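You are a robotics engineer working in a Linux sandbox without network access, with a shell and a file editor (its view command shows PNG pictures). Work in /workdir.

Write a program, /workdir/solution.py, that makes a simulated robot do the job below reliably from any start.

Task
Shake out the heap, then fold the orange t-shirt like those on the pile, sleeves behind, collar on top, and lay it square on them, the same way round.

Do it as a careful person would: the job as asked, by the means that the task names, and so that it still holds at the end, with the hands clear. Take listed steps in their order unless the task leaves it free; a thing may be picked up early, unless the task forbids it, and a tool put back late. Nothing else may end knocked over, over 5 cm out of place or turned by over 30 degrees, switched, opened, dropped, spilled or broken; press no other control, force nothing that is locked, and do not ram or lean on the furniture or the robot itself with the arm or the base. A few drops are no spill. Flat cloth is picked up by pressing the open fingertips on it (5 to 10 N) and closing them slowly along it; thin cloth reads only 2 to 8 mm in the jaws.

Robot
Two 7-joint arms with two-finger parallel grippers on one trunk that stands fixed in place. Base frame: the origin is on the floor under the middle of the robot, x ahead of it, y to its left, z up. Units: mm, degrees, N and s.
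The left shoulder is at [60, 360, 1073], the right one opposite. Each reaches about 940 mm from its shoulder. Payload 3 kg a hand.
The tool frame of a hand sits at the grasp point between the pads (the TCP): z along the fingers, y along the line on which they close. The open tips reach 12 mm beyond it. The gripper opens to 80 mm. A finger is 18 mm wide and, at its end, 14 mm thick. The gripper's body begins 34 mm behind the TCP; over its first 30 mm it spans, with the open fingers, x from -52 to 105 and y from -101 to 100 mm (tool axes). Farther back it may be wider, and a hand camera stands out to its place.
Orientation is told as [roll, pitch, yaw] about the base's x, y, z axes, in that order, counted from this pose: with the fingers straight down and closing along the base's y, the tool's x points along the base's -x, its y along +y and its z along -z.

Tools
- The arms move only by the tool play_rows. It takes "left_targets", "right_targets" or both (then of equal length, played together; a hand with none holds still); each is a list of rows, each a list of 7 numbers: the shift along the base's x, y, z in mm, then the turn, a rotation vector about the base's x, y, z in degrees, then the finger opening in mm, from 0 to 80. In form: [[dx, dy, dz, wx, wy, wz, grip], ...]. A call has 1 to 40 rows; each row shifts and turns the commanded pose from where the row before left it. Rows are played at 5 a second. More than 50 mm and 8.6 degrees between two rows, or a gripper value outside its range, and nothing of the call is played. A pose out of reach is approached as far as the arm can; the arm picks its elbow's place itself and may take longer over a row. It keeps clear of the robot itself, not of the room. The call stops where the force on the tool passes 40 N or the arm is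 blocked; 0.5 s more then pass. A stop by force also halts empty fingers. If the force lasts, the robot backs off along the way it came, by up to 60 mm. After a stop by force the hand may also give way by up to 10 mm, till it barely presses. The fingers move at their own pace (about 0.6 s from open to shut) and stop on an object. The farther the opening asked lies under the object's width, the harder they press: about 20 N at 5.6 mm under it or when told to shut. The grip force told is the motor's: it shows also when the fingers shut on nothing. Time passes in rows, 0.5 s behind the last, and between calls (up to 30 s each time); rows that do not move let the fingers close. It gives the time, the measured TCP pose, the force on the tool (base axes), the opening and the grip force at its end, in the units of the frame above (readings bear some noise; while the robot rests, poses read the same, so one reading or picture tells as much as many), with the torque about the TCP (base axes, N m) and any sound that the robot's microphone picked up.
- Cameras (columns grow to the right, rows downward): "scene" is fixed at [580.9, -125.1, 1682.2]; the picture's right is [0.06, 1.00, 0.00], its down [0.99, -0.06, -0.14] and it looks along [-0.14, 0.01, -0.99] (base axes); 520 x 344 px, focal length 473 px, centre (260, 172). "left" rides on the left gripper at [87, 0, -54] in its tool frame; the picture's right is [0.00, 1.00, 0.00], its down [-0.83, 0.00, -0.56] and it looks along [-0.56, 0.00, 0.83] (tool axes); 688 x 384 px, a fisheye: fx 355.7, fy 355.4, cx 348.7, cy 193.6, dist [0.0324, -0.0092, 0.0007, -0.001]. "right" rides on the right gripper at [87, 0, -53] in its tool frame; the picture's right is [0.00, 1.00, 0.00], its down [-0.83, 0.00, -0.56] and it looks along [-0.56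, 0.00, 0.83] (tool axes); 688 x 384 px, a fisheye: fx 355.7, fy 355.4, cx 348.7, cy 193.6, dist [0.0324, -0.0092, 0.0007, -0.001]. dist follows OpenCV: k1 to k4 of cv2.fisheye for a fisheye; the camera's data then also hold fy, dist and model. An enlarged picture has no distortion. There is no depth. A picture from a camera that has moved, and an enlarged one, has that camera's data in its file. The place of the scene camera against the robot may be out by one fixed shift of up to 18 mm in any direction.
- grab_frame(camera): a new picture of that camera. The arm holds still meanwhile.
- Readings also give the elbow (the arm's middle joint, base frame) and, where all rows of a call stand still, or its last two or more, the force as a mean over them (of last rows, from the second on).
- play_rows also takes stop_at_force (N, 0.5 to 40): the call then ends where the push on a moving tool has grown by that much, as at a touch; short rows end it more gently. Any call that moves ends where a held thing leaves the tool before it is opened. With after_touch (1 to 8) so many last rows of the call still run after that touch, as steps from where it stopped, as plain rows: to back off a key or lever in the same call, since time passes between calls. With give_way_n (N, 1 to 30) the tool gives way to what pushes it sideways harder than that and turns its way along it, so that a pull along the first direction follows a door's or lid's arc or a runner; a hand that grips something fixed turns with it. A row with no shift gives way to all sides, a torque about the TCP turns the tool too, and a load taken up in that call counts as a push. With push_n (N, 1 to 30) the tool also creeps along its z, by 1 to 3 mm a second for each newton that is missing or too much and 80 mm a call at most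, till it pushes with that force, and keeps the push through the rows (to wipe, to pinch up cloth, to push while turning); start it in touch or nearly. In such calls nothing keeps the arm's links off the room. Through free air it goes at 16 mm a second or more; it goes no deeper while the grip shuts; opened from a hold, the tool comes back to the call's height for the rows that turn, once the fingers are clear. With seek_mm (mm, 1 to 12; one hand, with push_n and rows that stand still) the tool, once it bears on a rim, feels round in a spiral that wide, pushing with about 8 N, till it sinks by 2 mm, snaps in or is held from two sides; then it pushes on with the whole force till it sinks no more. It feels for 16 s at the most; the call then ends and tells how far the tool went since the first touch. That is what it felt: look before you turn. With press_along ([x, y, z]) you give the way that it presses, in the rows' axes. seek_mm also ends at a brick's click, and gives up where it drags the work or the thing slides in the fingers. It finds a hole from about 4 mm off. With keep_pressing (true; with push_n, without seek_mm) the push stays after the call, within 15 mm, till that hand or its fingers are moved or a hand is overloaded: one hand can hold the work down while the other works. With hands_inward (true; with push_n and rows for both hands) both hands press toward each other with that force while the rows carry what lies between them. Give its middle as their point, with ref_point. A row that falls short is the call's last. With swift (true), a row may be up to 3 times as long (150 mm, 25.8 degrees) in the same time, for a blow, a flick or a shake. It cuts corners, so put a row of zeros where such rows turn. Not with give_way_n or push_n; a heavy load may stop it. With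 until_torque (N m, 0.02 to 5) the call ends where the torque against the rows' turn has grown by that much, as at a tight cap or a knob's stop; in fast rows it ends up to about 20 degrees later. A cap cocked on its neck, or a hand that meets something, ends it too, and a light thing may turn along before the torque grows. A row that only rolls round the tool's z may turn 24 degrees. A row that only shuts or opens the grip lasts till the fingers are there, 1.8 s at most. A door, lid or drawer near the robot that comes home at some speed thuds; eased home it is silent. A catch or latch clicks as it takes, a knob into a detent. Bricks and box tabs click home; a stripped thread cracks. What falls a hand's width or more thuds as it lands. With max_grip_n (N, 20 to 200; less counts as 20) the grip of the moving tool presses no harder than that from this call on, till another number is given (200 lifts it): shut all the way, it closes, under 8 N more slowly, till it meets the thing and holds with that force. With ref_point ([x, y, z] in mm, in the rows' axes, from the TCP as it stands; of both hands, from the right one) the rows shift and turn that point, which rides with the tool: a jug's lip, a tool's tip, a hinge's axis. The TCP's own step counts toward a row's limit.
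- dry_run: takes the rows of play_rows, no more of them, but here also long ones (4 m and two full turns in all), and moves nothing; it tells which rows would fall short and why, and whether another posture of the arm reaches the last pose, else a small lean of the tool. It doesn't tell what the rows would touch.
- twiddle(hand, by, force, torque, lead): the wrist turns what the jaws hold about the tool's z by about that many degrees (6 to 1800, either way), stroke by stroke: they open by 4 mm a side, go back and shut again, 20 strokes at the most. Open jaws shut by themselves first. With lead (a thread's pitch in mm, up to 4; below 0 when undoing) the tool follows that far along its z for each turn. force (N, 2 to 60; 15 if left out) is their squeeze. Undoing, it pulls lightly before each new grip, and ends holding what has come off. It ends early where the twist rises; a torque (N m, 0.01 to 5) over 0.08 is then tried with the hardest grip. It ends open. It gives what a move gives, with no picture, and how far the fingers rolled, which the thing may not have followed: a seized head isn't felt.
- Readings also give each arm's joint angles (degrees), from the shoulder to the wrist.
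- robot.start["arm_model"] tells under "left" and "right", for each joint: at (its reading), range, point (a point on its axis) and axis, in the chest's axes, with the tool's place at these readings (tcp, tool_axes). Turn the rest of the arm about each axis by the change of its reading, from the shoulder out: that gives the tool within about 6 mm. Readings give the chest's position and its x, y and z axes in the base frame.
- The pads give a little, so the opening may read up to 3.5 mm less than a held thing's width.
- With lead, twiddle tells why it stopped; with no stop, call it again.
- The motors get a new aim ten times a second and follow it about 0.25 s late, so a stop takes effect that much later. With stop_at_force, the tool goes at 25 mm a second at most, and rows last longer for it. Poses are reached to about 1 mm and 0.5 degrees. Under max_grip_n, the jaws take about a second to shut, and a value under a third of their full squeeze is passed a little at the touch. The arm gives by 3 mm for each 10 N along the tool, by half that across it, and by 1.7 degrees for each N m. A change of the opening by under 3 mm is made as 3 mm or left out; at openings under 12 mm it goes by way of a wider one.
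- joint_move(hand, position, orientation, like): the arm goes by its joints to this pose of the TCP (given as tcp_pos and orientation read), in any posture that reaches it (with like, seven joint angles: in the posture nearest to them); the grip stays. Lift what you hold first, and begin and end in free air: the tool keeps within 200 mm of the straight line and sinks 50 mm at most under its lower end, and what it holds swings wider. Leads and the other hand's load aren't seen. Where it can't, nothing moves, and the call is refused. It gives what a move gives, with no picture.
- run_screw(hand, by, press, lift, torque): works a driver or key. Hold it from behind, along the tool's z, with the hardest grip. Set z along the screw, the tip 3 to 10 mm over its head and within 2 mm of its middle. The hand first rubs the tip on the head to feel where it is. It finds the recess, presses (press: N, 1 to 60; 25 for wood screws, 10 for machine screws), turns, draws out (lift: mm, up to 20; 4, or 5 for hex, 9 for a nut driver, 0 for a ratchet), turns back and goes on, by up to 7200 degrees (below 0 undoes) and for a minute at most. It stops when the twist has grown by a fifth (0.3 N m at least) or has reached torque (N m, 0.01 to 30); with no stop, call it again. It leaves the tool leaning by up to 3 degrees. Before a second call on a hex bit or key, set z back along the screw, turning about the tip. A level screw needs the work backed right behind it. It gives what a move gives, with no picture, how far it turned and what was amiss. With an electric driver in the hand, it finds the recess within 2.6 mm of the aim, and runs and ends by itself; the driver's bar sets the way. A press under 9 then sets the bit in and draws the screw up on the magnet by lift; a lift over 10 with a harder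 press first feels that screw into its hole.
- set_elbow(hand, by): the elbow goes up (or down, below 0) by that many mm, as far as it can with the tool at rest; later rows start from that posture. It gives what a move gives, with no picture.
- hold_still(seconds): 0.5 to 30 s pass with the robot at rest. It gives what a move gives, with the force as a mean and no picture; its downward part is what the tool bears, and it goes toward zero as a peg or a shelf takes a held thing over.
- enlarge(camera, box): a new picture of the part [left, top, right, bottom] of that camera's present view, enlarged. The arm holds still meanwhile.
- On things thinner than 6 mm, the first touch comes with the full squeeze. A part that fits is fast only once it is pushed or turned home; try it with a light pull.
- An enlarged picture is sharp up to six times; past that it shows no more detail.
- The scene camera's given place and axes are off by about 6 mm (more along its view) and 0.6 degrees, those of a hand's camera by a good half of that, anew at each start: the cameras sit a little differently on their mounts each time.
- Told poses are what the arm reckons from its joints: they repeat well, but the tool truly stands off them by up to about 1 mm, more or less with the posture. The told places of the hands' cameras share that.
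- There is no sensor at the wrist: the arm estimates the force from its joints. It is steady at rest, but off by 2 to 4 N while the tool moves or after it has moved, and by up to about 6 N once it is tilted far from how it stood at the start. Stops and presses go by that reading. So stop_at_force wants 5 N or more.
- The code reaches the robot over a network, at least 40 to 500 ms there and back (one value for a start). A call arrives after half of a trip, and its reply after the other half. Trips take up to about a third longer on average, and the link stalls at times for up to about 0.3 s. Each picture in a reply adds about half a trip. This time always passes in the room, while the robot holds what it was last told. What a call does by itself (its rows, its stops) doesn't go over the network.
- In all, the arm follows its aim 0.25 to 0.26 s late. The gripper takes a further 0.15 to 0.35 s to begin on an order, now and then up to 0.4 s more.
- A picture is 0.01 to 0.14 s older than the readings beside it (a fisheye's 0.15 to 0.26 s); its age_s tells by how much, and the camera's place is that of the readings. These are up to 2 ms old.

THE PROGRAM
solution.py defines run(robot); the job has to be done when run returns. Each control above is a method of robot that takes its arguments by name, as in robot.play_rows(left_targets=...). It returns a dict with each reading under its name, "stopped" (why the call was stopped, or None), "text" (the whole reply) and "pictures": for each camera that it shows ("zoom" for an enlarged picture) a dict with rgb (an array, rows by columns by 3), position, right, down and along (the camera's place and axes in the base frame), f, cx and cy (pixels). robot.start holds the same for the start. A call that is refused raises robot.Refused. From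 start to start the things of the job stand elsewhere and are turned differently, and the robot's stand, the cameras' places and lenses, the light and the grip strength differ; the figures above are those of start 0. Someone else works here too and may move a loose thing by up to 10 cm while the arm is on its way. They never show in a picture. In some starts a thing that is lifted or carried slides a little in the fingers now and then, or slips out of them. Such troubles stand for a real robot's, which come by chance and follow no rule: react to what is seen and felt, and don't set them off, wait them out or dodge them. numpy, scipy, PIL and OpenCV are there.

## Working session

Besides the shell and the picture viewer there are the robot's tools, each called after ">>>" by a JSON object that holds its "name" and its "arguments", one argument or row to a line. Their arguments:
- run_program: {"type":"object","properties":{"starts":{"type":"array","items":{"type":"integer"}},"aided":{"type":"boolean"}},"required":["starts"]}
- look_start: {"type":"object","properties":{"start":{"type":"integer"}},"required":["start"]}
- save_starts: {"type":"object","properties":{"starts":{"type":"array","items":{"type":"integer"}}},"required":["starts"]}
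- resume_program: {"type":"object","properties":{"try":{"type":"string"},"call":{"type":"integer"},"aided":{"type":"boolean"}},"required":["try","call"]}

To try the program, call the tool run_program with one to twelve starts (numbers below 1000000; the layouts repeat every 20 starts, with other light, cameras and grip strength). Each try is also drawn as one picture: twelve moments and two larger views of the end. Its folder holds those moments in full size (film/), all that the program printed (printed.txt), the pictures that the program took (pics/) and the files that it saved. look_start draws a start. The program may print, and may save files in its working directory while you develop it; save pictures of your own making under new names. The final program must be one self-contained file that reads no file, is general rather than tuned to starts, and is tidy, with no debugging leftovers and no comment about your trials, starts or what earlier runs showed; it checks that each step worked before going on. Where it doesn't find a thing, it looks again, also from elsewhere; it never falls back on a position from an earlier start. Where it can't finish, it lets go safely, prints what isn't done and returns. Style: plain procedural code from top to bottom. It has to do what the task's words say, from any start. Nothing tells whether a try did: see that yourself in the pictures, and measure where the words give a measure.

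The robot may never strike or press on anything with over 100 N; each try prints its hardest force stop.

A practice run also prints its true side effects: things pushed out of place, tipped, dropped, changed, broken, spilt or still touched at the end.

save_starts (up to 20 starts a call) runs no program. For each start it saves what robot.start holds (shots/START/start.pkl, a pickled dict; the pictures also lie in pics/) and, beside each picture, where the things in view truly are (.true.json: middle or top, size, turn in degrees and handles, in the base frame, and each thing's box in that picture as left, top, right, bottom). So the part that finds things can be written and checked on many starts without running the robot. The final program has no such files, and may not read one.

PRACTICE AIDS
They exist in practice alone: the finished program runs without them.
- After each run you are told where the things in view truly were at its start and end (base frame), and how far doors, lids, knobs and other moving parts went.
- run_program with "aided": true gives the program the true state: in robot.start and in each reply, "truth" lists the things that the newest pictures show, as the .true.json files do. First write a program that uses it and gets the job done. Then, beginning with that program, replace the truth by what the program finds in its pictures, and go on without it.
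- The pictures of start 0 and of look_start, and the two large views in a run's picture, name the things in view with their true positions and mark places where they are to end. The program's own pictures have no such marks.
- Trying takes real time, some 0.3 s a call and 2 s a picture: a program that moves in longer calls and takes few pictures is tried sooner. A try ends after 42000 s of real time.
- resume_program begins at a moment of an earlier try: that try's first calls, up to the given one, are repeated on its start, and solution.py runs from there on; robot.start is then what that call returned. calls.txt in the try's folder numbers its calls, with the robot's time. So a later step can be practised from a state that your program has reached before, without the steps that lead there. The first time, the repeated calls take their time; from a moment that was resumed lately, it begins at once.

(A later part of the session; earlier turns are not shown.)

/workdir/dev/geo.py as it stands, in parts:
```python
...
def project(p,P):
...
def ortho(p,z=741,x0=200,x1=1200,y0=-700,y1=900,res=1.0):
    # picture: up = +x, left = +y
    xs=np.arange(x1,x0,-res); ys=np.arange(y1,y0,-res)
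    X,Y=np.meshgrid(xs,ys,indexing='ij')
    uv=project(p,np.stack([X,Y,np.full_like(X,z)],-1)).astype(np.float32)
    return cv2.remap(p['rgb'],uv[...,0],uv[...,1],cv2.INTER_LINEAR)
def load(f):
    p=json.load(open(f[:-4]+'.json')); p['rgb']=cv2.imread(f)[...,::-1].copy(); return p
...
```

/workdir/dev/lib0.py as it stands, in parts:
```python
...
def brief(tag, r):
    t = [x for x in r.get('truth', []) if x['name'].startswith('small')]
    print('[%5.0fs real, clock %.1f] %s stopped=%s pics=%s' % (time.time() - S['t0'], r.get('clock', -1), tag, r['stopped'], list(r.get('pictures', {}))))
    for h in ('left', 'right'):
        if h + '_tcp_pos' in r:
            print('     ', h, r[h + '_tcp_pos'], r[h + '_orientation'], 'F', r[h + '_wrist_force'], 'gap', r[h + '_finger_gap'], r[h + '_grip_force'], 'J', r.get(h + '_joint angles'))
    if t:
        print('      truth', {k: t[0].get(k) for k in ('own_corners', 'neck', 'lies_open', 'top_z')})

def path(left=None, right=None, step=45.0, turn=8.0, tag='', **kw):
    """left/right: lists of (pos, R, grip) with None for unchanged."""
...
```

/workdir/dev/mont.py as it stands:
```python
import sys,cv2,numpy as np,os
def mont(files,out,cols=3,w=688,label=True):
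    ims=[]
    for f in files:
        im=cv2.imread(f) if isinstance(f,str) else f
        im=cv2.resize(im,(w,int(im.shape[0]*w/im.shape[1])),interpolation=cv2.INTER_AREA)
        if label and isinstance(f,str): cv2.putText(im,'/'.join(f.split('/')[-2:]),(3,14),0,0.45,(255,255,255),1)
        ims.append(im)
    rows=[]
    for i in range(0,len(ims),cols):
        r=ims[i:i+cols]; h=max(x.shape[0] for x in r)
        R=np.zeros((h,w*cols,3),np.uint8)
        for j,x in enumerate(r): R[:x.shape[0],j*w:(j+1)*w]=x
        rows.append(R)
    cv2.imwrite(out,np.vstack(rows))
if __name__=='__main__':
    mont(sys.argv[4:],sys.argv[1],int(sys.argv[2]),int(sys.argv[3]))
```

>>> {"name": "resume_program", "arguments": {
  "try": "006_start1",
  "call": 1,
  "aided": true
}}

```text
start 1: the program ran to its end; ended at 19 s after 1 calls; force stops 0; side effects: none; picture: runs/008_start1/film.png
truly, at the start (base frame, mm): small t-shirt middle [615.0, -153.0, 775.0], its own corners (two of the hem, then the upper outer ends) [[608.0, -197.0, 741.0], [588.0, -147.0, 742.0], [606.0, -37.0, 741.0], [673.0, -193.0, 741.0]], the middle of its top edge [616.0, -124.0, 797.0], 18% lying open; folded t-shirt middle [597.0, 464.0, 771.0], turned -119.0 degrees; folded t-shirt middle [601.0, 456.0, 750.0], turned -121.0 degrees
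truly, at the end (base frame, mm): small t-shirt middle [615.0, -153.0, 775.0], its own corners (two of the hem, then the upper outer ends) [[608.0, -197.0, 741.0], [588.0, -147.0, 742.0], [606.0, -37.0, 741.0], [673.0, -193.0, 741.0]], the middle of its top edge [616.0, -124.0, 797.0], 18% lying open; folded t-shirt middle [597.0, 464.0, 771.0], turned -119.0 degrees; folded t-shirt middle [601.0, 456.0, 750.0], turned -121.0 degrees
t0 8536.941977024078
t1 8557.404559135437
```

```bash
cd /workdir; cat > dev/p1.py <<'E'
import sys; sys.path.insert(0,'dev')
from geo import *
import glob
from mont import mont
for k in range(20):
    th={}
    for f in glob.glob(f'shots/{k}/pics/*.true.json'):
        for t in json.load(open(f))['things']:
            th[(t['name'],tuple(t['centre']))]=t
    print(k,[(t['name'][:6],t['centre'],t.get('size'),t.get('yaw')) for t in th.values() if not t['name'].startswith('small')])
ims=[]
for k in (0,1,3,7,8,12):
    f=sorted(glob.glob(f'runs/006_start{k}/*_top.pkl'))[1]
    p,T=pickle.load(open(f,'rb'))
    for t in T:
        if t['name'].startswith('folded') and t['centre'][2]>765: P=t
    c=P['centre']; res=0.5
    im=ortho(p,778,c[0]-170,c[0]+170,c[1]-170,c[1]+170,res)[...,::-1].copy()
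    a=np.radians(P['yaw']); ex=np.array([np.cos(a),np.sin(a)]); ey=np.array([-ex[1],ex[0]])
    pts=np.array([sx*P['size'][0]/2*ex+sy*P['size'][1]/2*ey for sx,sy in((1,1),(1,-1),(-1,-1),(-1,1))])
    px=np.stack([(170-pts[:,1])/res,(170-pts[:,0])/res],1)
    cv2.polylines(im,[px.astype(np.int32)],True,(0,0,255),1)
    ims.append(im); print(k,p['position'],P)
mont(ims,'/tmp/m.png',3,600)
E
python3 dev/p1.py
```

```text
0 [('folded', [594.0, 464.0, 771.0], [189.0, 229.0, 21.0], -66.0), ('folded', [606.0, 460.0, 750.0], [189.0, 229.0, 21.0], -69.0)]
1 [('folded', [597.0, 464.0, 771.0], [189.0, 229.0, 21.0], -119.0), ('folded', [601.0, 456.0, 750.0], [189.0, 229.0, 21.0], -121.0)]
2 []
3 []
4 []
5 []
6 [('folded', [630.0, 390.0, 771.0], [189.0, 229.0, 21.0], -65.0), ('folded', [642.0, 386.0, 750.0], [189.0, 229.0, 21.0], -67.0)]
7 []
8 [('folded', [625.0, 437.0, 771.0], [189.0, 229.0, 21.0], -63.0), ('folded', [637.0, 431.0, 750.0], [189.0, 229.0, 21.0], -65.0)]
9 [('folded', [593.0, 415.0, 771.0], [189.0, 229.0, 21.0], -99.0), ('folded', [602.0, 400.0, 750.0], [189.0, 229.0, 21.0], -101.0)]
10 [('folded', [621.0, 396.0, 771.0], [189.0, 229.0, 21.0], -69.0), ('folded', [634.0, 394.0, 750.0], [189.0, 229.0, 21.0], -72.0)]
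11 [('folded', [563.0, 382.0, 771.0], [189.0, 229.0, 21.0], -92.0), ('folded', [574.0, 372.0, 750.0], [189.0, 229.0, 21.0], -94.0)]
12 []
13 [('folded', [647.0, 392.0, 771.0], [189.0, 229.0, 21.0], -81.0), ('folded', [660.0, 392.0, 750.0], [189.0, 229.0, 21.0], -83.0)]
14 []
15 []
16 [('folded', [588.0, 393.0, 771.0], [189.0, 229.0, 21.0], -97.0), ('folded', [597.0, 378.0, 750.0], [189.0, 229.0, 21.0], -100.0)]
17 [('folded', [604.0, 434.0, 771.0], [189.0, 229.0, 21.0], -64.0)]
18 [('folded', [624.0, 391.0, 771.0], [189.0, 229.0, 21.0], -79.0), ('folded', [637.0, 392.0, 750.0], [189.0, 229.0, 21.0], -81.0)]
19 [('folded', [618.0, 387.0, 771.0], [189.0, 229.0, 21.0], -94.0), ('folded', [628.0, 374.0, 750.0], [189.0, 229.0, 21.0], -96.0)]Traceback (most recent call last):
  File "/workdir/dev/p1.py", line 17, in <module>
    c=P['centre']; res=0.5
      ^
NameError: name 'P' is not defined. Did you mean: 'p'?
```

View /tmp/m.png

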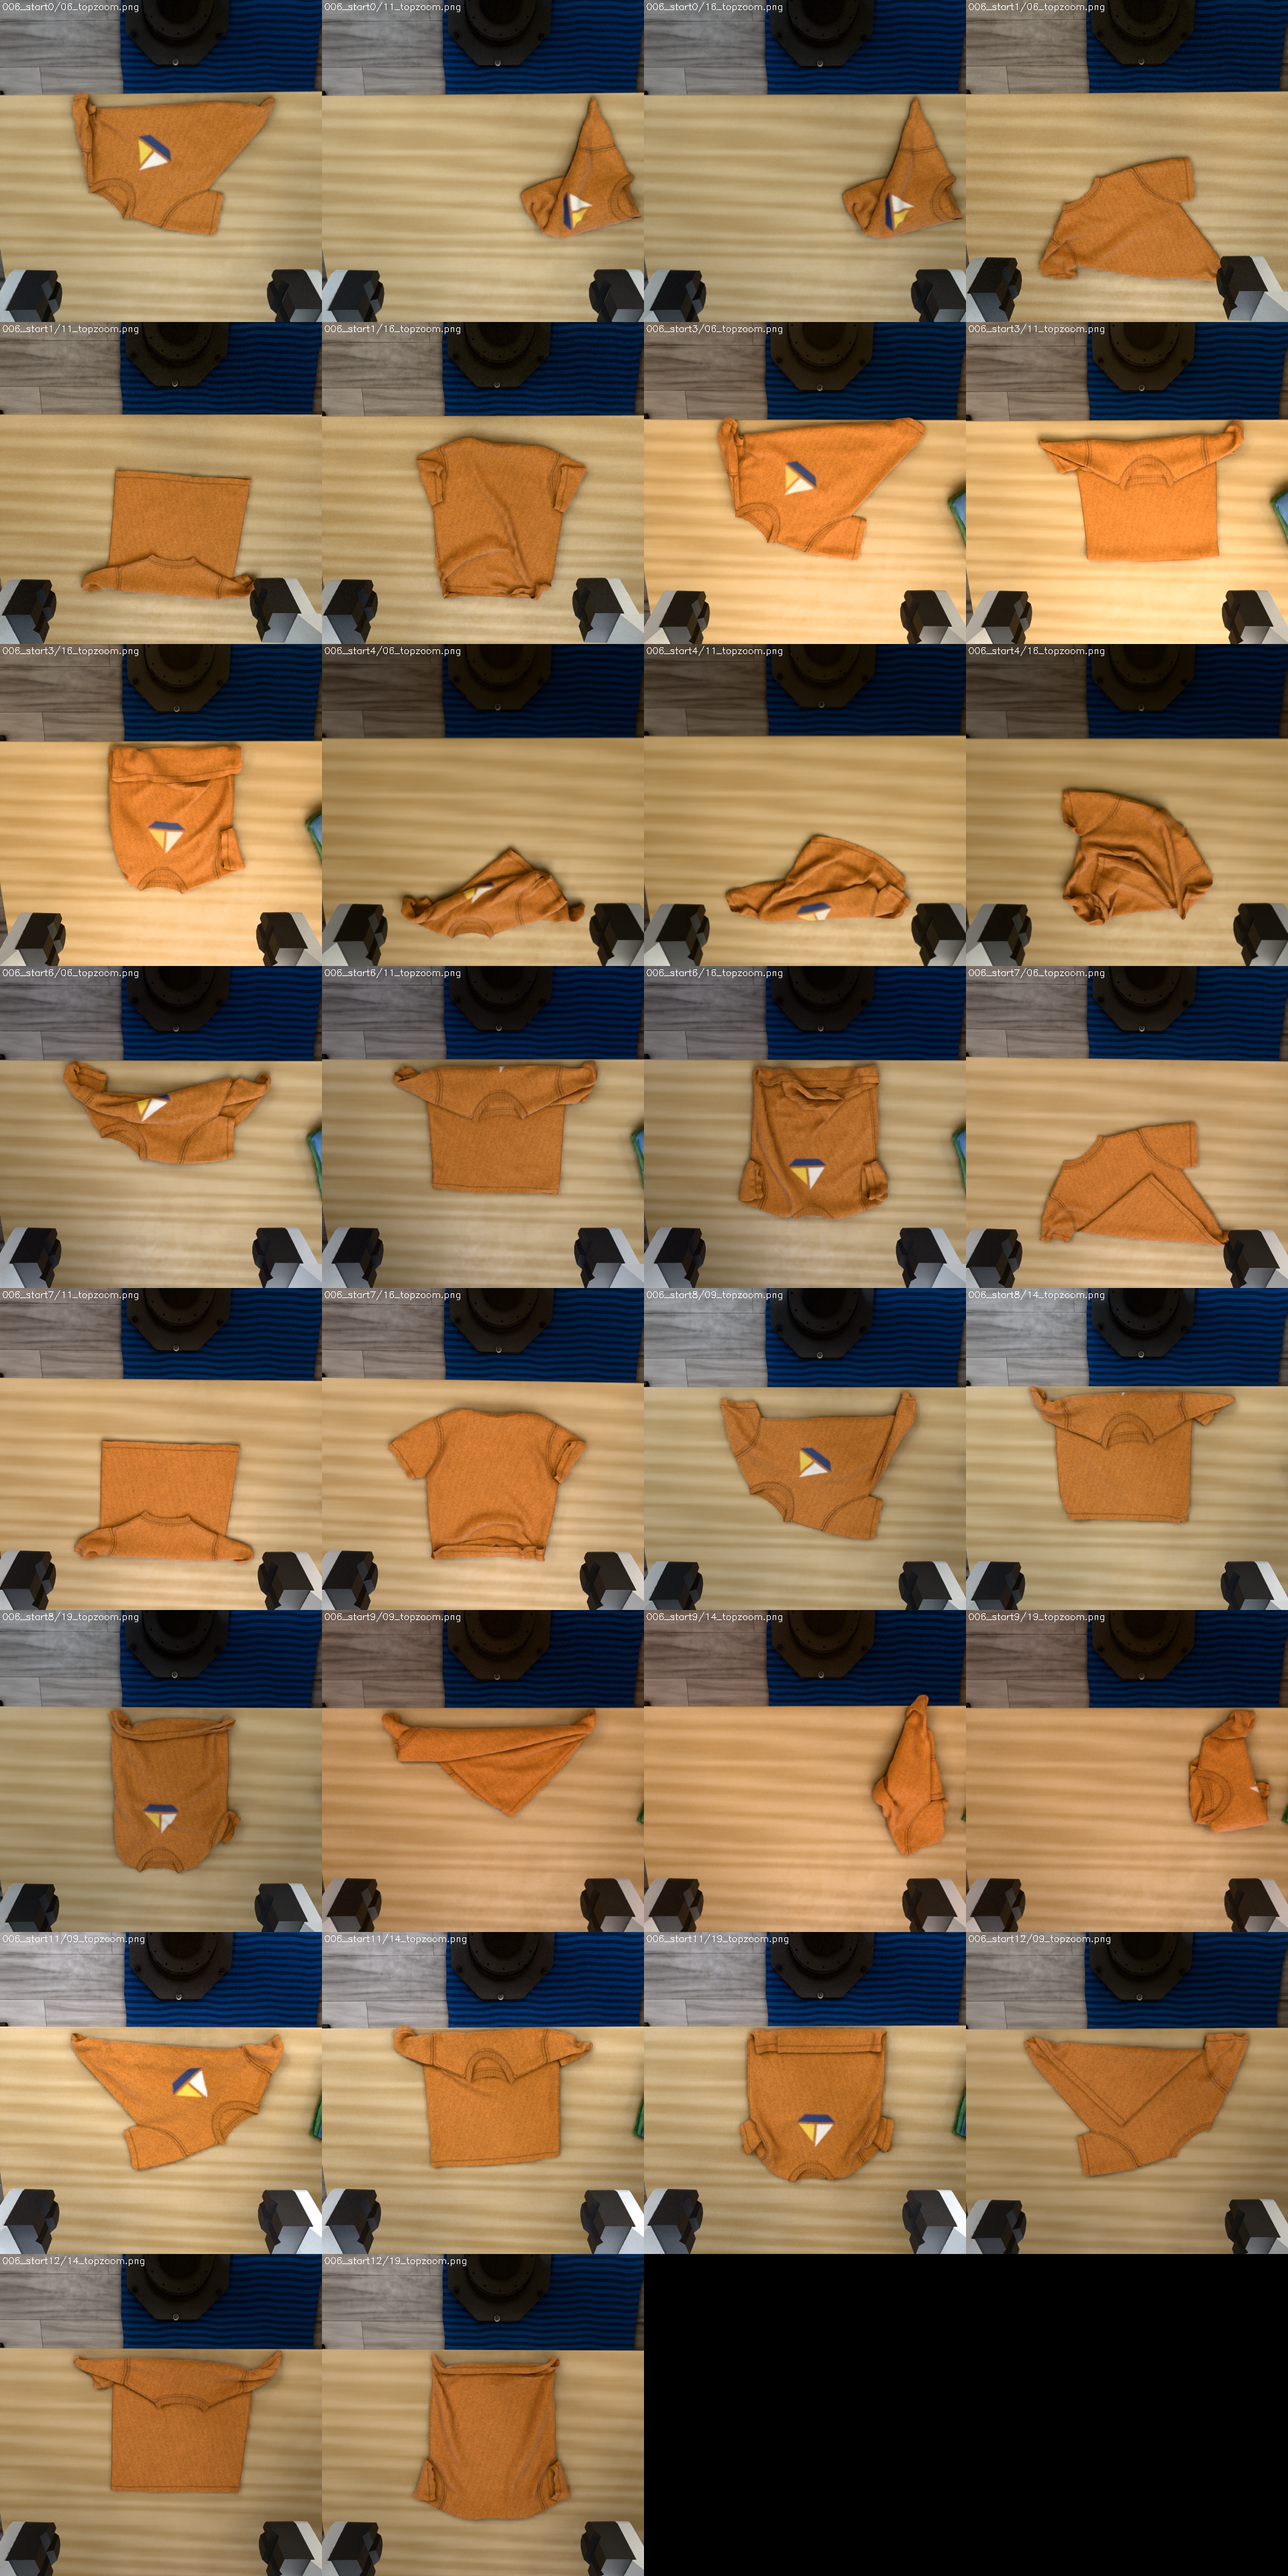

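```bash
cd /workdir; rm /tmp/m.png; cat > dev/p1.py <<'E'
import sys; sys.path.insert(0,'dev')
from geo import *
import glob
from mont import mont
ims=[]; seen=set()
for f in sorted(glob.glob('runs/*/*.pkl')):
    p,T=pickle.load(open(f,'rb'))
    P=[t for t in (T or []) if t['name'].startswith('folded') and t['centre'][2]>765]
    if not P: continue
    P=P[0]; c=P['centre']; uv=project(p,c); h,w=p['rgb'].shape[:2]
    if not(70<uv[0]<w-70 and 60<uv[1]<h-60): continue
    key=f.split('/')[1]
    print(f,np.round(p['position']),np.round(uv))
    if key in seen: continue
    seen.add(key)
    res=0.5
    im=ortho(p,778,c[0]-170,c[0]+170,c[1]-170,c[1]+170,res)[...,::-1].copy()
    a=np.radians(P['yaw']); ex=np.array([np.cos(a),np.sin(a)]); ey=np.array([-ex[1],ex[0]])
    pts=np.array([sx*P['size'][0]/2*ex+sy*P['size'][1]/2*ey for sx,sy in((1,1),(1,-1),(-1,-1),(-1,1))])
    px=np.stack([(170-pts[:,1])/res,(170-pts[:,0])/res],1)
    cv2.polylines(im,[px.astype(np.int32)],True,(0,0,255),1)
    ims.append(im)
mont(ims[:6],'/tmp/m.png',3,420)
E
python3 dev/p1.py | head -30
```

```text
runs/003_start0/01_pile.pkl [ 598.  420. 1244.] [383. 189.]
runs/004_start1/11_flat.pkl [ 303. -262. 1648.] [90. 76.]
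runs/006_start1/04_spread.pkl [ 303. -262. 1648.] [90. 76.]
runs/006_start11/08_top.pkl [ 456.  -80. 1370.] [582. 173.]
runs/006_start11/10_top.pkl [ 482.  273. 1264.] [574. 137.]
runs/006_start11/13_top.pkl [ 455.  -80. 1369.] [584. 172.]
runs/006_start11/15_top.pkl [ 482.  273. 1263.] [573. 136.]
runs/006_start11/18_top.pkl [ 454.  -79. 1370.] [580. 171.]
runs/006_start11/20_top.pkl [ 483.  273. 1262.] [575. 134.]
runs/006_start6/04_spread.pkl [ 308. -188. 1642.] [104.  99.]
runs/006_start6/09_spread.pkl [ 308. -188. 1642.] [104.  99.]
runs/006_start9/07_spread.pkl [ 296. -256. 1599.] [88. 76.]
runs/006_start9/12_spread.pkl [ 296. -256. 1599.] [88. 76.]
runs/006_start9/17_spread.pkl [ 296. -256. 1599.] [88. 76.]
```

View /tmp/m.png

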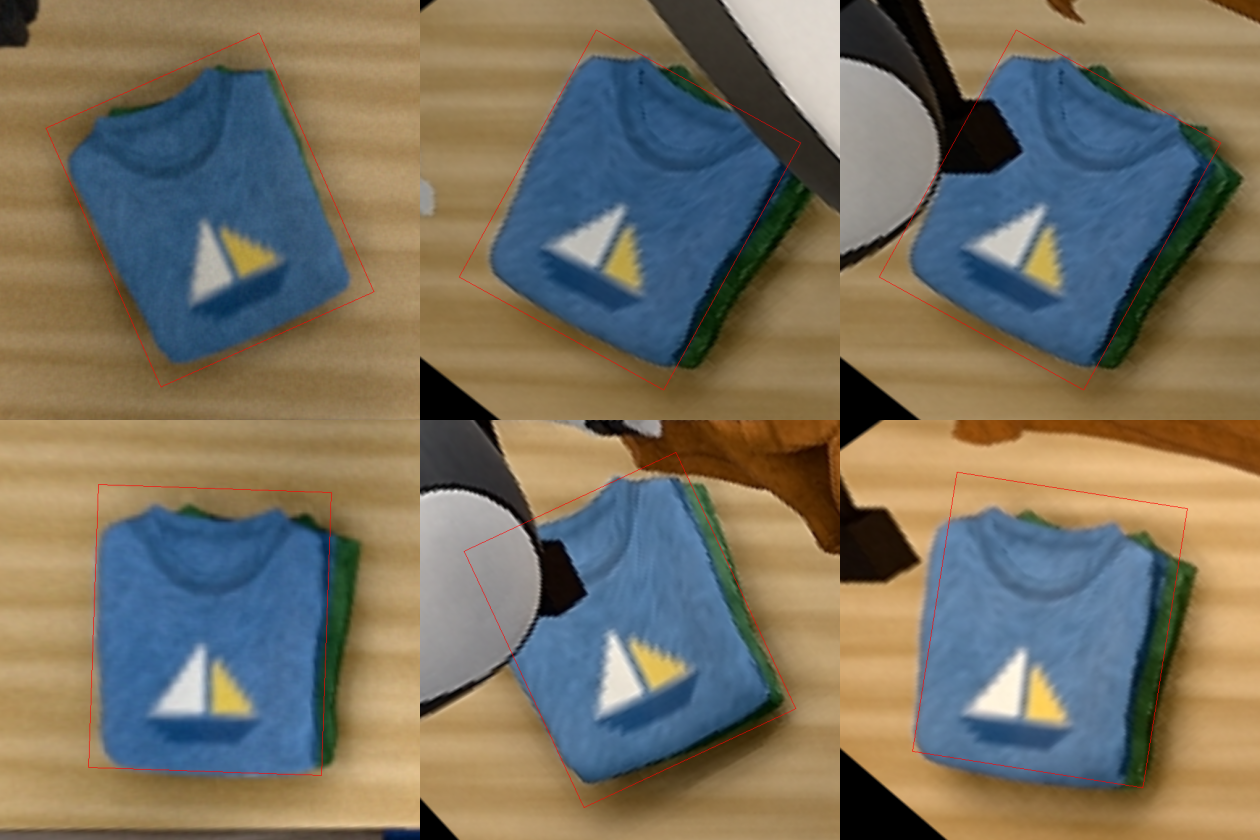

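```bash
cd /workdir; rm /tmp/m.png; cat > dev/p2.py <<'E'
import sys; sys.path.insert(0,'dev')
from geo import *
from mont import mont
ims=[]
for f in ['runs/006_start7/16_topzoom.pkl','runs/006_start12/09_topzoom.pkl','runs/006_start8/09_topzoom.pkl','runs/006_start12/14_topzoom.pkl']:
    p,T=pickle.load(open(f,'rb'))
    t=[t for t in T if t['name'].startswith('small')][0]
    res=0.8
    im=ortho(p,742,380,900,-330,230,res)[...,::-1].copy()
    for x in range(400,900,50):
        cv2.line(im,(0,int((900-x)/res)),(700,int((900-x)/res)),(255,255,255),1); cv2.putText(im,str(x),(0,int((900-x)/res)),0,0.4,(0,0,0),1)
    for y in range(-300,230,50):
        cv2.line(im,(int((230-y)/res),0),(int((230-y)/res),700),(255,255,255),1); cv2.putText(im,str(y),(int((230-y)/res),12),0,0.4,(0,0,0),1)
    for q in t['own_corners']+[t['neck']]:
        cv2.circle(im,(int((230-q[1])/res),int((900-q[0])/res)),4,(255,0,0),-1)
    print(f,t['own_corners'],t['neck'],t['lies_open'],t['top_z'])
    ims.append(im)
mont(ims,'/tmp/m.png',2,700)
E
python3 dev/p2.py
```

```text
runs/006_start7/16_topzoom.pkl [[798.0, 81.0, 766.0], [811.0, -194.0, 758.0], [551.0, -283.0, 748.0], [532.0, 134.0, 759.0]] [477.0, -46.0, 743.0] 0.82 774.0
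runs/006_start12/09_topzoom.pkl [[428.0, -292.0, 742.0], [627.0, -86.0, 748.0], [429.0, 193.0, 741.0], [756.0, -167.0, 746.0]] [664.0, 81.0, 742.0] 0.71 764.0
runs/006_start8/09_topzoom.pkl [[416.0, 139.0, 752.0], [602.0, 17.0, 754.0], [439.0, -248.0, 746.0], [769.0, 89.0, 748.0]] [679.0, -159.0, 742.0] 0.65 770.0
runs/006_start12/14_topzoom.pkl [[742.0, -201.0, 742.0], [746.0, 119.0, 745.0], [422.0, 185.0, 741.0], [436.0, -267.0, 756.0]] [524.0, -28.0, 746.0] 0.71 774.0
```

View /tmp/m.png

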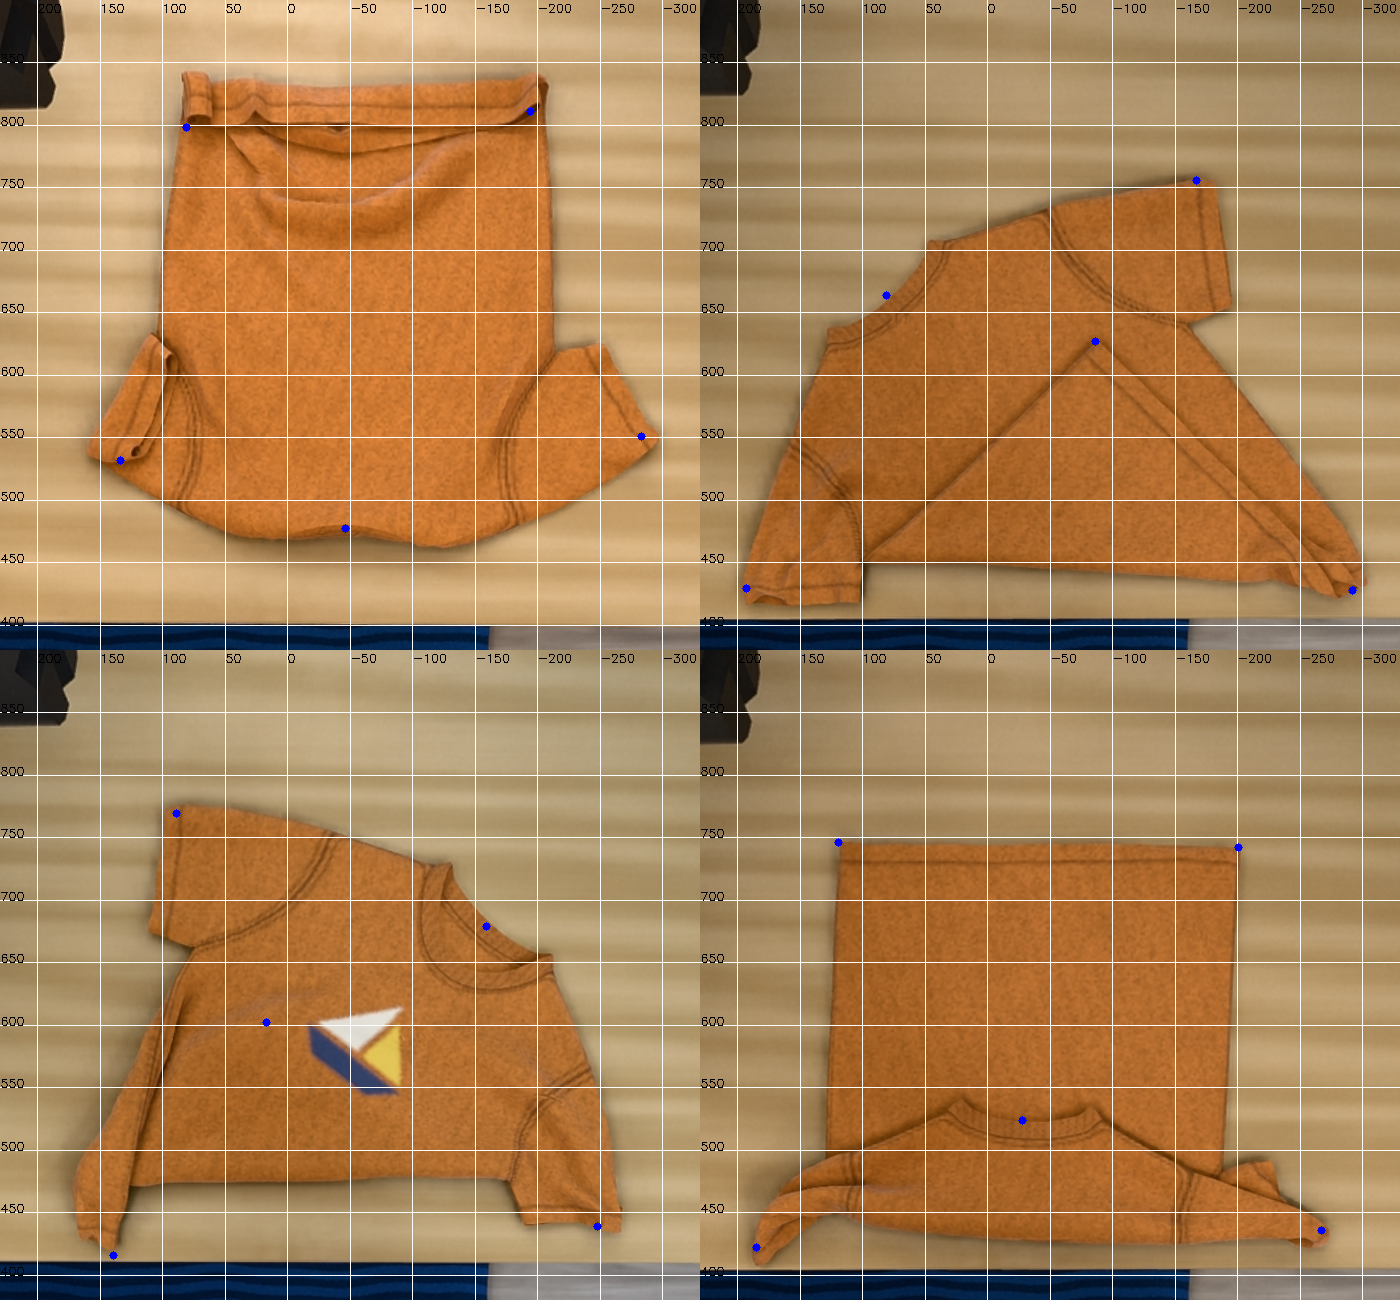

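```bash
cd /workdir; rm /tmp/m.png; cat > dev/p3.py <<'E'
import sys; sys.path.insert(0,'dev')
from geo import *
from mont import mont
import glob
def stats(p,t,name):
    c=t['centre']
    im=ortho(p,745,420,900,-480,240,3.0).astype(float)
    ok=im.sum(-1)>0
    lg=np.log(cv2.GaussianBlur(im,(0,0),0.8)+4)
    a=lg[...,0]-lg[...,1]; b=lg[...,1]-lg[...,2]
    uv=project(p,[c[0],c[1],t['top_z']-10]).round().astype(int)
    h,w=p['rgb'].shape[:2]
    if not(5<uv[0]<w-5 and 5<uv[1]<h-5): return
    col=np.median(p['rgb'][uv[1]-4:uv[1]+5,uv[0]-4:uv[0]+5].reshape(-1,3),0)
    warm=ok&(im[...,0]>im[...,2]*1.15)&(im[...,0]>70)
    tab=np.median(im[warm],0)
    f=lambda c:(round(np.log((c[0]+4)/(c[1]+4)),2),round(np.log((c[1]+4)/(c[2]+4)),2))
    print(name,'shirt',col,*f(col),'table',tab,*f(tab))
for k in range(20):
    for cam in ('left','right'):
        p=load(f'shots/{k}/pics/000_{cam}.png')
        T=[t for t in json.load(open(f'shots/{k}/pics/000_{cam}.true.json'))['things'] if t['name'].startswith('small')]
        if T: stats(p,T[0],f'{k}{cam}')
for f in sorted(glob.glob('runs/006*/*topzoom.pkl'))[::3]:
    p,T=pickle.load(open(f,'rb')); stats(p,[t for t in T if t['name'].startswith('small')][0],f[5:18])
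E
python3 dev/p3.py
```

```text
0left shirt [206. 124.  56.] 0.5 0.76 table [195. 161. 113.] 0.19 0.34
0right shirt [205. 133.  71.] 0.42 0.6 table [192. 168. 124.] 0.13 0.3
1left shirt [207. 131.  54.] 0.45 0.84 table [206. 181. 129.] 0.13 0.33
1right shirt [181. 112.  53.] 0.47 0.71 table [178. 151. 107.] 0.16 0.33
2left shirt [199. 123.  58.] 0.47 0.72 table [204. 174. 125.] 0.16 0.32
2right shirt [206. 114.  52.] 0.58 0.75 table [205. 158. 109.] 0.25 0.36
3left shirt [255. 158.  75.] 0.47 0.72 table [249. 200. 134.] 0.22 0.39
3right shirt [239. 139.  62.] 0.53 0.77 table [254. 212. 148.] 0.18 0.35
4left shirt [211. 137.  78.] 0.42 0.54 table [206. 174. 121.] 0.17 0.35
4right shirt [188. 112.  48.] 0.5 0.8 table [192. 158. 107.] 0.19 0.38
5left shirt [188. 117.  59.] 0.46 0.65 table [212. 179. 129.] 0.17 0.32
5right shirt [123.  66.   8.] 0.6 1.76 table [207. 174. 128.] 0.17 0.3
6left shirt [193. 118.  65.] 0.48 0.57 table [171. 136.  96.] 0.22 0.34
6right shirt [179. 110.  52.] 0.47 0.71 table [175. 148. 109.] 0.16 0.3
7left shirt [219. 138.  67.] 0.45 0.69 table [215. 185. 136.] 0.15 0.3
7right shirt [193. 112.  42.] 0.53 0.92 table [204. 169. 121.] 0.18 0.32
8left shirt [165. 113.  78.] 0.37 0.36 table [148. 123.  86.] 0.18 0.34
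8right shirt [153.  93.  37.] 0.48 0.86 table [149. 126.  88.] 0.16 0.35
9left shirt [217. 122.  47.] 0.56 0.9 table [213. 165. 107.] 0.25 0.42
9right shirt [207. 120.  63.] 0.53 0.62 table [200. 153. 105.] 0.26 0.36
10left shirt [220. 157. 116.] 0.33 0.29 table [203. 174. 129.] 0.15 0.29
10right shirt [242. 148.  69.] 0.48 0.73 table [236. 197. 141.] 0.18 0.33
11left shirt [195. 115.  51.] 0.51 0.77 table [178. 142.  99.] 0.22 0.35
11right shirt [178. 105.  34.] 0.51 1.05 table [170. 139.  95.] 0.2 0.37
12left shirt [206. 124.  54.] 0.5 0.79 table [185. 155. 107.] 0.17 0.36
12right shirt [146.  89.  39.] 0.48 0.77 table [134. 109.  74.] 0.2 0.37
13left shirt [178. 105.  42.] 0.51 0.86 table [163. 134.  94.] 0.19 0.34
13right shirt [141.  79.  23.] 0.56 1.12 table [144. 119.  85.] 0.19 0.32
14left shirt [255. 161.  95.] 0.45 0.51 table [254. 206. 153.] 0.21 0.29
14right shirt [254. 164.  94.] 0.43 0.54 table [254. 224. 168.] 0.12 0.28
15left shirt [153.  89.  30.] 0.52 1.01 table [171. 142.  99.] 0.18 0.35
15right shirt [152.  86.  24.] 0.55 1.17 table [176. 146. 101.] 0.18 0.36
16left shirt [195. 133.  89.] 0.37 0.39 table [188. 158. 109.] 0.17 0.36
16right shirt [221. 140.  62.] 0.45 0.78 table [220. 193. 140.] 0.13 0.31
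17left shirt [224. 139.  87.] 0.47 0.45 table [213. 165. 112.] 0.25 0.38
17right shirt [209. 120.  51.] 0.54 0.81 table [217. 170. 115.] 0.24 0.38
18left shirt [191. 116.  59.] 0.49 0.64 table [142. 109.  67.] 0.26 0.46
18right shirt [178. 105.  37.] 0.51 0.98 table [145. 115.  74.] 0.22 0.42
19left shirt [196. 133.  89.] 0.38 0.39 table [183. 152. 104.] 0.18 0.37
19right shirt [188. 115.  45.] 0.48 0.89 table [192. 162. 114.] 0.17 0.34
006_start0/06 shirt [85. 73. 94.] 0.14 -0.24 table [186. 157. 112.] 0.17 0.33
006_start1/06 shirt [190. 116.  49.] 0.48 0.82 table [186. 151. 101.] 0.2 0.39
006_start11/0 shirt [220. 144.  74.] 0.41 0.64 table [208. 167. 119.] 0.21 0.33
006_start12/0 shirt [175. 104.  42.] 0.51 0.85 table [167. 130.  89.] 0.24 0.37
006_start2/06 shirt [194. 104.  38.] 0.61 0.94 table [202. 154. 105.] 0.27 0.37
006_start3/06 shirt [ 73.  76. 101.] -0.04 -0.27 table [235. 179. 115.] 0.27 0.43
006_start4/06 shirt [205. 125.  57.] 0.48 0.75 table [180. 144.  93.] 0.22 0.42
006_start5/06 shirt [125.  69.  14.] 0.57 1.4 table [204. 175. 125.] 0.15 0.33
006_start6/16 shirt [176. 107.  45.] 0.48 0.82 table [165. 127.  91.] 0.25 0.32
006_start7/16 shirt [205. 122.  52.] 0.51 0.81 table [201. 154. 105.] 0.26 0.37
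006_start8/19 shirt [156.  95.  38.] 0.48 0.86 table [157. 133.  94.] 0.16 0.34
006_start9/19 shirt [186. 100.  30.] 0.6 1.12 table [196. 148.  99.] 0.27 0.39
```

```bash
cd /workdir; cat > dev/a_head.py <<'E'
import cv2
import numpy as np
from scipy.ndimage import binary_fill_holes
from scipy.optimize import minimize
from scipy.spatial.transform import Rotation

SIDE = {'left': 1.0, 'right': -1.0}
OTHER = {'left': 'right', 'right': 'left'}

# Plan views: cell [i, j] shows the table at x = CORNER[0] + i * CELL, y = CORNER[1] + j * CELL.
CELL = 2.0
CORNER = np.array([340.0, -490.0])
CELLS = (330, 590)

# The flat shirt: u across it from its middle, v along it from the hem.
HALF_OUTLINE = [(160, 0), (160, 240), (195, 227), (253, 314), (140, 386), (54, 432), (30, 420)]
OUTLINE = np.array(HALF_OUTLINE + [(-u, v) for u, v in HALF_OUTLINE[::-1]], float)
LENGTH = 432.0


def vec(*values):
    return np.array(values, float)


def unit(v):
    return v / max(np.linalg.norm(v), 1e-9)


def heading(degrees):
    return vec(np.cos(np.radians(degrees)), np.sin(np.radians(degrees)))


def bearing(v):
    return float(np.degrees(np.arctan2(v[1], v[0])))


def across(v):
    return vec(-v[1], v[0])


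def wrap(degrees, period=360.0, middle=0.0):
    return (degrees - middle + period / 2) % period - period / 2 + middle

E
cat > dev/b_see.py <<'E'

# ---------------------------------------------------------------- seeing

def plan_view(picture, height):
    """The picture as seen from straight above, for things at that height, and which cells it covers."""
    i, j = np.indices(CELLS)
    rays = np.dstack([CORNER[0] + i * CELL, CORNER[1] + j * CELL, np.full(CELLS, height)]) - picture['position']
    x, y, z = (rays @ np.array(picture[axis]) for axis in ('right', 'down', 'along'))
    if picture.get('model') == 'fisheye':
        radius = np.hypot(x, y) + 1e-9
        angle = np.arctan2(radius, z)
        scale = angle * (1 + sum(k * angle ** (2 * n + 2) for n, k in enumerate(picture['dist']))) / radius
    else:
        scale = 1 / np.maximum(z, 1e-3)
    column = (picture['cx'] + picture['f'] * x * scale).astype(np.float32)
    row = (picture['cy'] + picture.get('fy', picture['f']) * y * scale).astype(np.float32)
    rgb = picture['rgb']
    covered = (z > 0) & (column > 0) & (row > 0) & (column < rgb.shape[1] - 1) & (row < rgb.shape[0] - 1)
    return cv2.remap(rgb, column, row, cv2.INTER_LINEAR).astype(np.float32), covered


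def tints(plan, covered):
    """Log ratios red/green and green/blue and log brightness, each counted from the bare wood's."""
    logs = np.log(cv2.GaussianBlur(plan, (0, 0), 0.8) + 6)
    red, yellow, light = logs[..., 0] - logs[..., 1], logs[..., 1] - logs[..., 2], logs[..., 1]
    warm = covered & (red > 0.04) & (yellow > 0.12) & (plan[..., 0] > 70)
    if warm.sum() < 500:
        raise Setback('the table is not in view')
    wood = warm & (red < np.percentile(red[warm], 25) + 0.1)
    return [(layer - np.median(layer[wood])) * covered for layer in (red, yellow, light)]


def largest_patch(mask):
    mask = cv2.morphologyEx(mask.astype(np.uint8), cv2.MORPH_OPEN, np.ones((3, 3), np.uint8))
    count, labels, stats, _ = cv2.connectedComponentsWithStats(mask)
    if count < 2:
        return np.zeros(mask.shape, bool)
    return binary_fill_holes(labels == 1 + np.argmax(stats[1:, cv2.CC_STAT_AREA]))


def places(mask):
    return np.argwhere(mask) * CELL + CORNER


def orange_patch(picture, height):
    plan, covered = plan_view(picture, height)
    red, yellow, light = tints(plan, covered)
    return largest_patch((red > 0.15) & (yellow > -0.1) & (plan[..., 0] > 40))


def cut(polygon, normal, offset):
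    """The part of the polygon where point @ normal <= offset."""
    depth = polygon @ normal - offset
    kept = []
    for k in range(len(polygon)):
        if (depth[k - 1] < 0) != (depth[k] < 0):
            kept.append(polygon[k] + (polygon[k - 1] - polygon[k]) * depth[k] / (depth[k] - depth[k - 1]))
        if depth[k] < 0:
            kept.append(polygon[k])
    return np.array(kept).reshape(-1, 2)


def folded(lie, points):
    """Points of the flat shirt after the fold of a lie (x, y, turn, fold direction, fold offset)."""
    normal = heading(lie[3])
    beyond = np.maximum(points @ normal - lie[4], 0)
    return points - np.multiply.outer(2 * beyond - np.minimum(beyond, 8), normal)


def on_table(lie, points):
    along = heading(lie[2])
    return lie[:2] + (folded(lie, np.array(points, float)) - (0, 260)) @ np.array([along, across(along)])


def silhouette(lie):
    canvas = np.zeros(CELLS, np.uint8)
    normal = heading(lie[3])
    for piece in (cut(OUTLINE, normal, lie[4]), cut(OUTLINE, -normal, -lie[4])):
        if len(piece) > 2:
            cells = (on_table(lie, piece) - CORNER) / CELL
            cv2.fillPoly(canvas, [np.int32(cells[:, ::-1] * 16)], 1, shift=4)
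    return canvas


def fit_lie(mask, guesses):
    """The lie whose silhouette matches the mask best, and the share of the area that it leaves unmatched."""
    seen = mask.astype(np.uint8)

    def misfit(lie):
        return cv2.countNonZero(cv2.bitwise_xor(silhouette(lie), seen)) / max(mask_area, 1)

    mask_area = cv2.countNonZero(seen)
    results = []
    for lie in sorted(guesses, key=misfit)[:6]:
        for size in (1.0, 0.4):
            simplex = np.vstack([lie, lie + size * np.diag([20, 20, 6, 6, 20])])
            lie = minimize(misfit, lie, method='Nelder-Mead', options={'initial_simplex': simplex, 'maxfev': 220}).x
        results.append((lie, misfit(lie)))
    return min(results, key=lambda result: result[1])


def lies_folded_between(first, second):
    """Lies of a shirt that was held at two far-apart corners and lies to the left of the way between them."""
    corners = [vec(s * u, v) for s in (1, -1) for u, v in ((145, 15), (235, 310), (190, 245), (135, 375), (58, 420))]
    lies = []
    for a in corners:
        for b in corners:
            if np.linalg.norm(b - a) > 370:
                normal = -across(unit(b - a))
                lie = vec(0, 0, bearing(second - first) - bearing(b - a), bearing(normal), a @ normal)
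                lie[:2] = (first + second) / 2 - on_table(lie, (a + b) / 2)
                lies.append(lie)
    return lies

E
cat > dev/t1.py <<'E'
import sys,glob,time; sys.path.insert(0,'dev')
import pickle
from mont import mont
class Setback(Exception): pass
exec(open('dev/a_head.py').read()); exec(open('dev/b_see.py').read())
def show(p,mask,lie=None,txt='',pts=(),z=744,box=(20,290,20,400)):
    im=plan_view(p,z)[0].astype(np.uint8)[...,::-1].copy()
    cv2.drawContours(im,cv2.findContours(mask.astype(np.uint8),cv2.RETR_LIST,cv2.CHAIN_APPROX_NONE)[0],-1,(0,255,0),1)
    if lie is not None:
        n=heading(lie[3])
        for pc in (cut(OUTLINE,n,lie[4]),cut(OUTLINE,-n,-lie[4])):
            if len(pc)>2: cv2.polylines(im,[np.int32(((on_table(lie,pc)-CORNER)/CELL)[:,::-1]*16)],True,(255,0,0),1,cv2.LINE_AA,shift=4)
    for q in pts: cv2.circle(im,tuple(np.int32((np.array(q[:2])-CORNER)/CELL)[::-1].tolist()),3,(255,255,255),-1)
    im=im[box[0]:box[1],box[2]:box[3]][::-1,::-1].copy(); cv2.putText(im,txt,(3,14),0,0.45,(0,0,0),1)
    return im
if __name__=='__main__':
  ims=[]
  for k in (0,1,3,4,6,7,8,9,11,12):
    for f in sorted(glob.glob(f'runs/006_start{k}/*topzoom.pkl'))[:2]:
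        p,T=pickle.load(open(f,'rb'))
        m=orange_patch(p,744)
        a,b=(vec(815,-285),vec(815,185)) if k%3==1 else (vec(435,185),vec(435,-285))
        t0=time.time(); lie,e=fit_lie(m,lies_folded_between(a,b))
        ims.append(show(p,m,lie,'%s %.3f %.1fs'%(f[14:21],e,time.time()-t0)))
  mont(ims,'/tmp/m.png',4,380)
E
python3 dev/t1.py && echo ok
```

```text
ok
```

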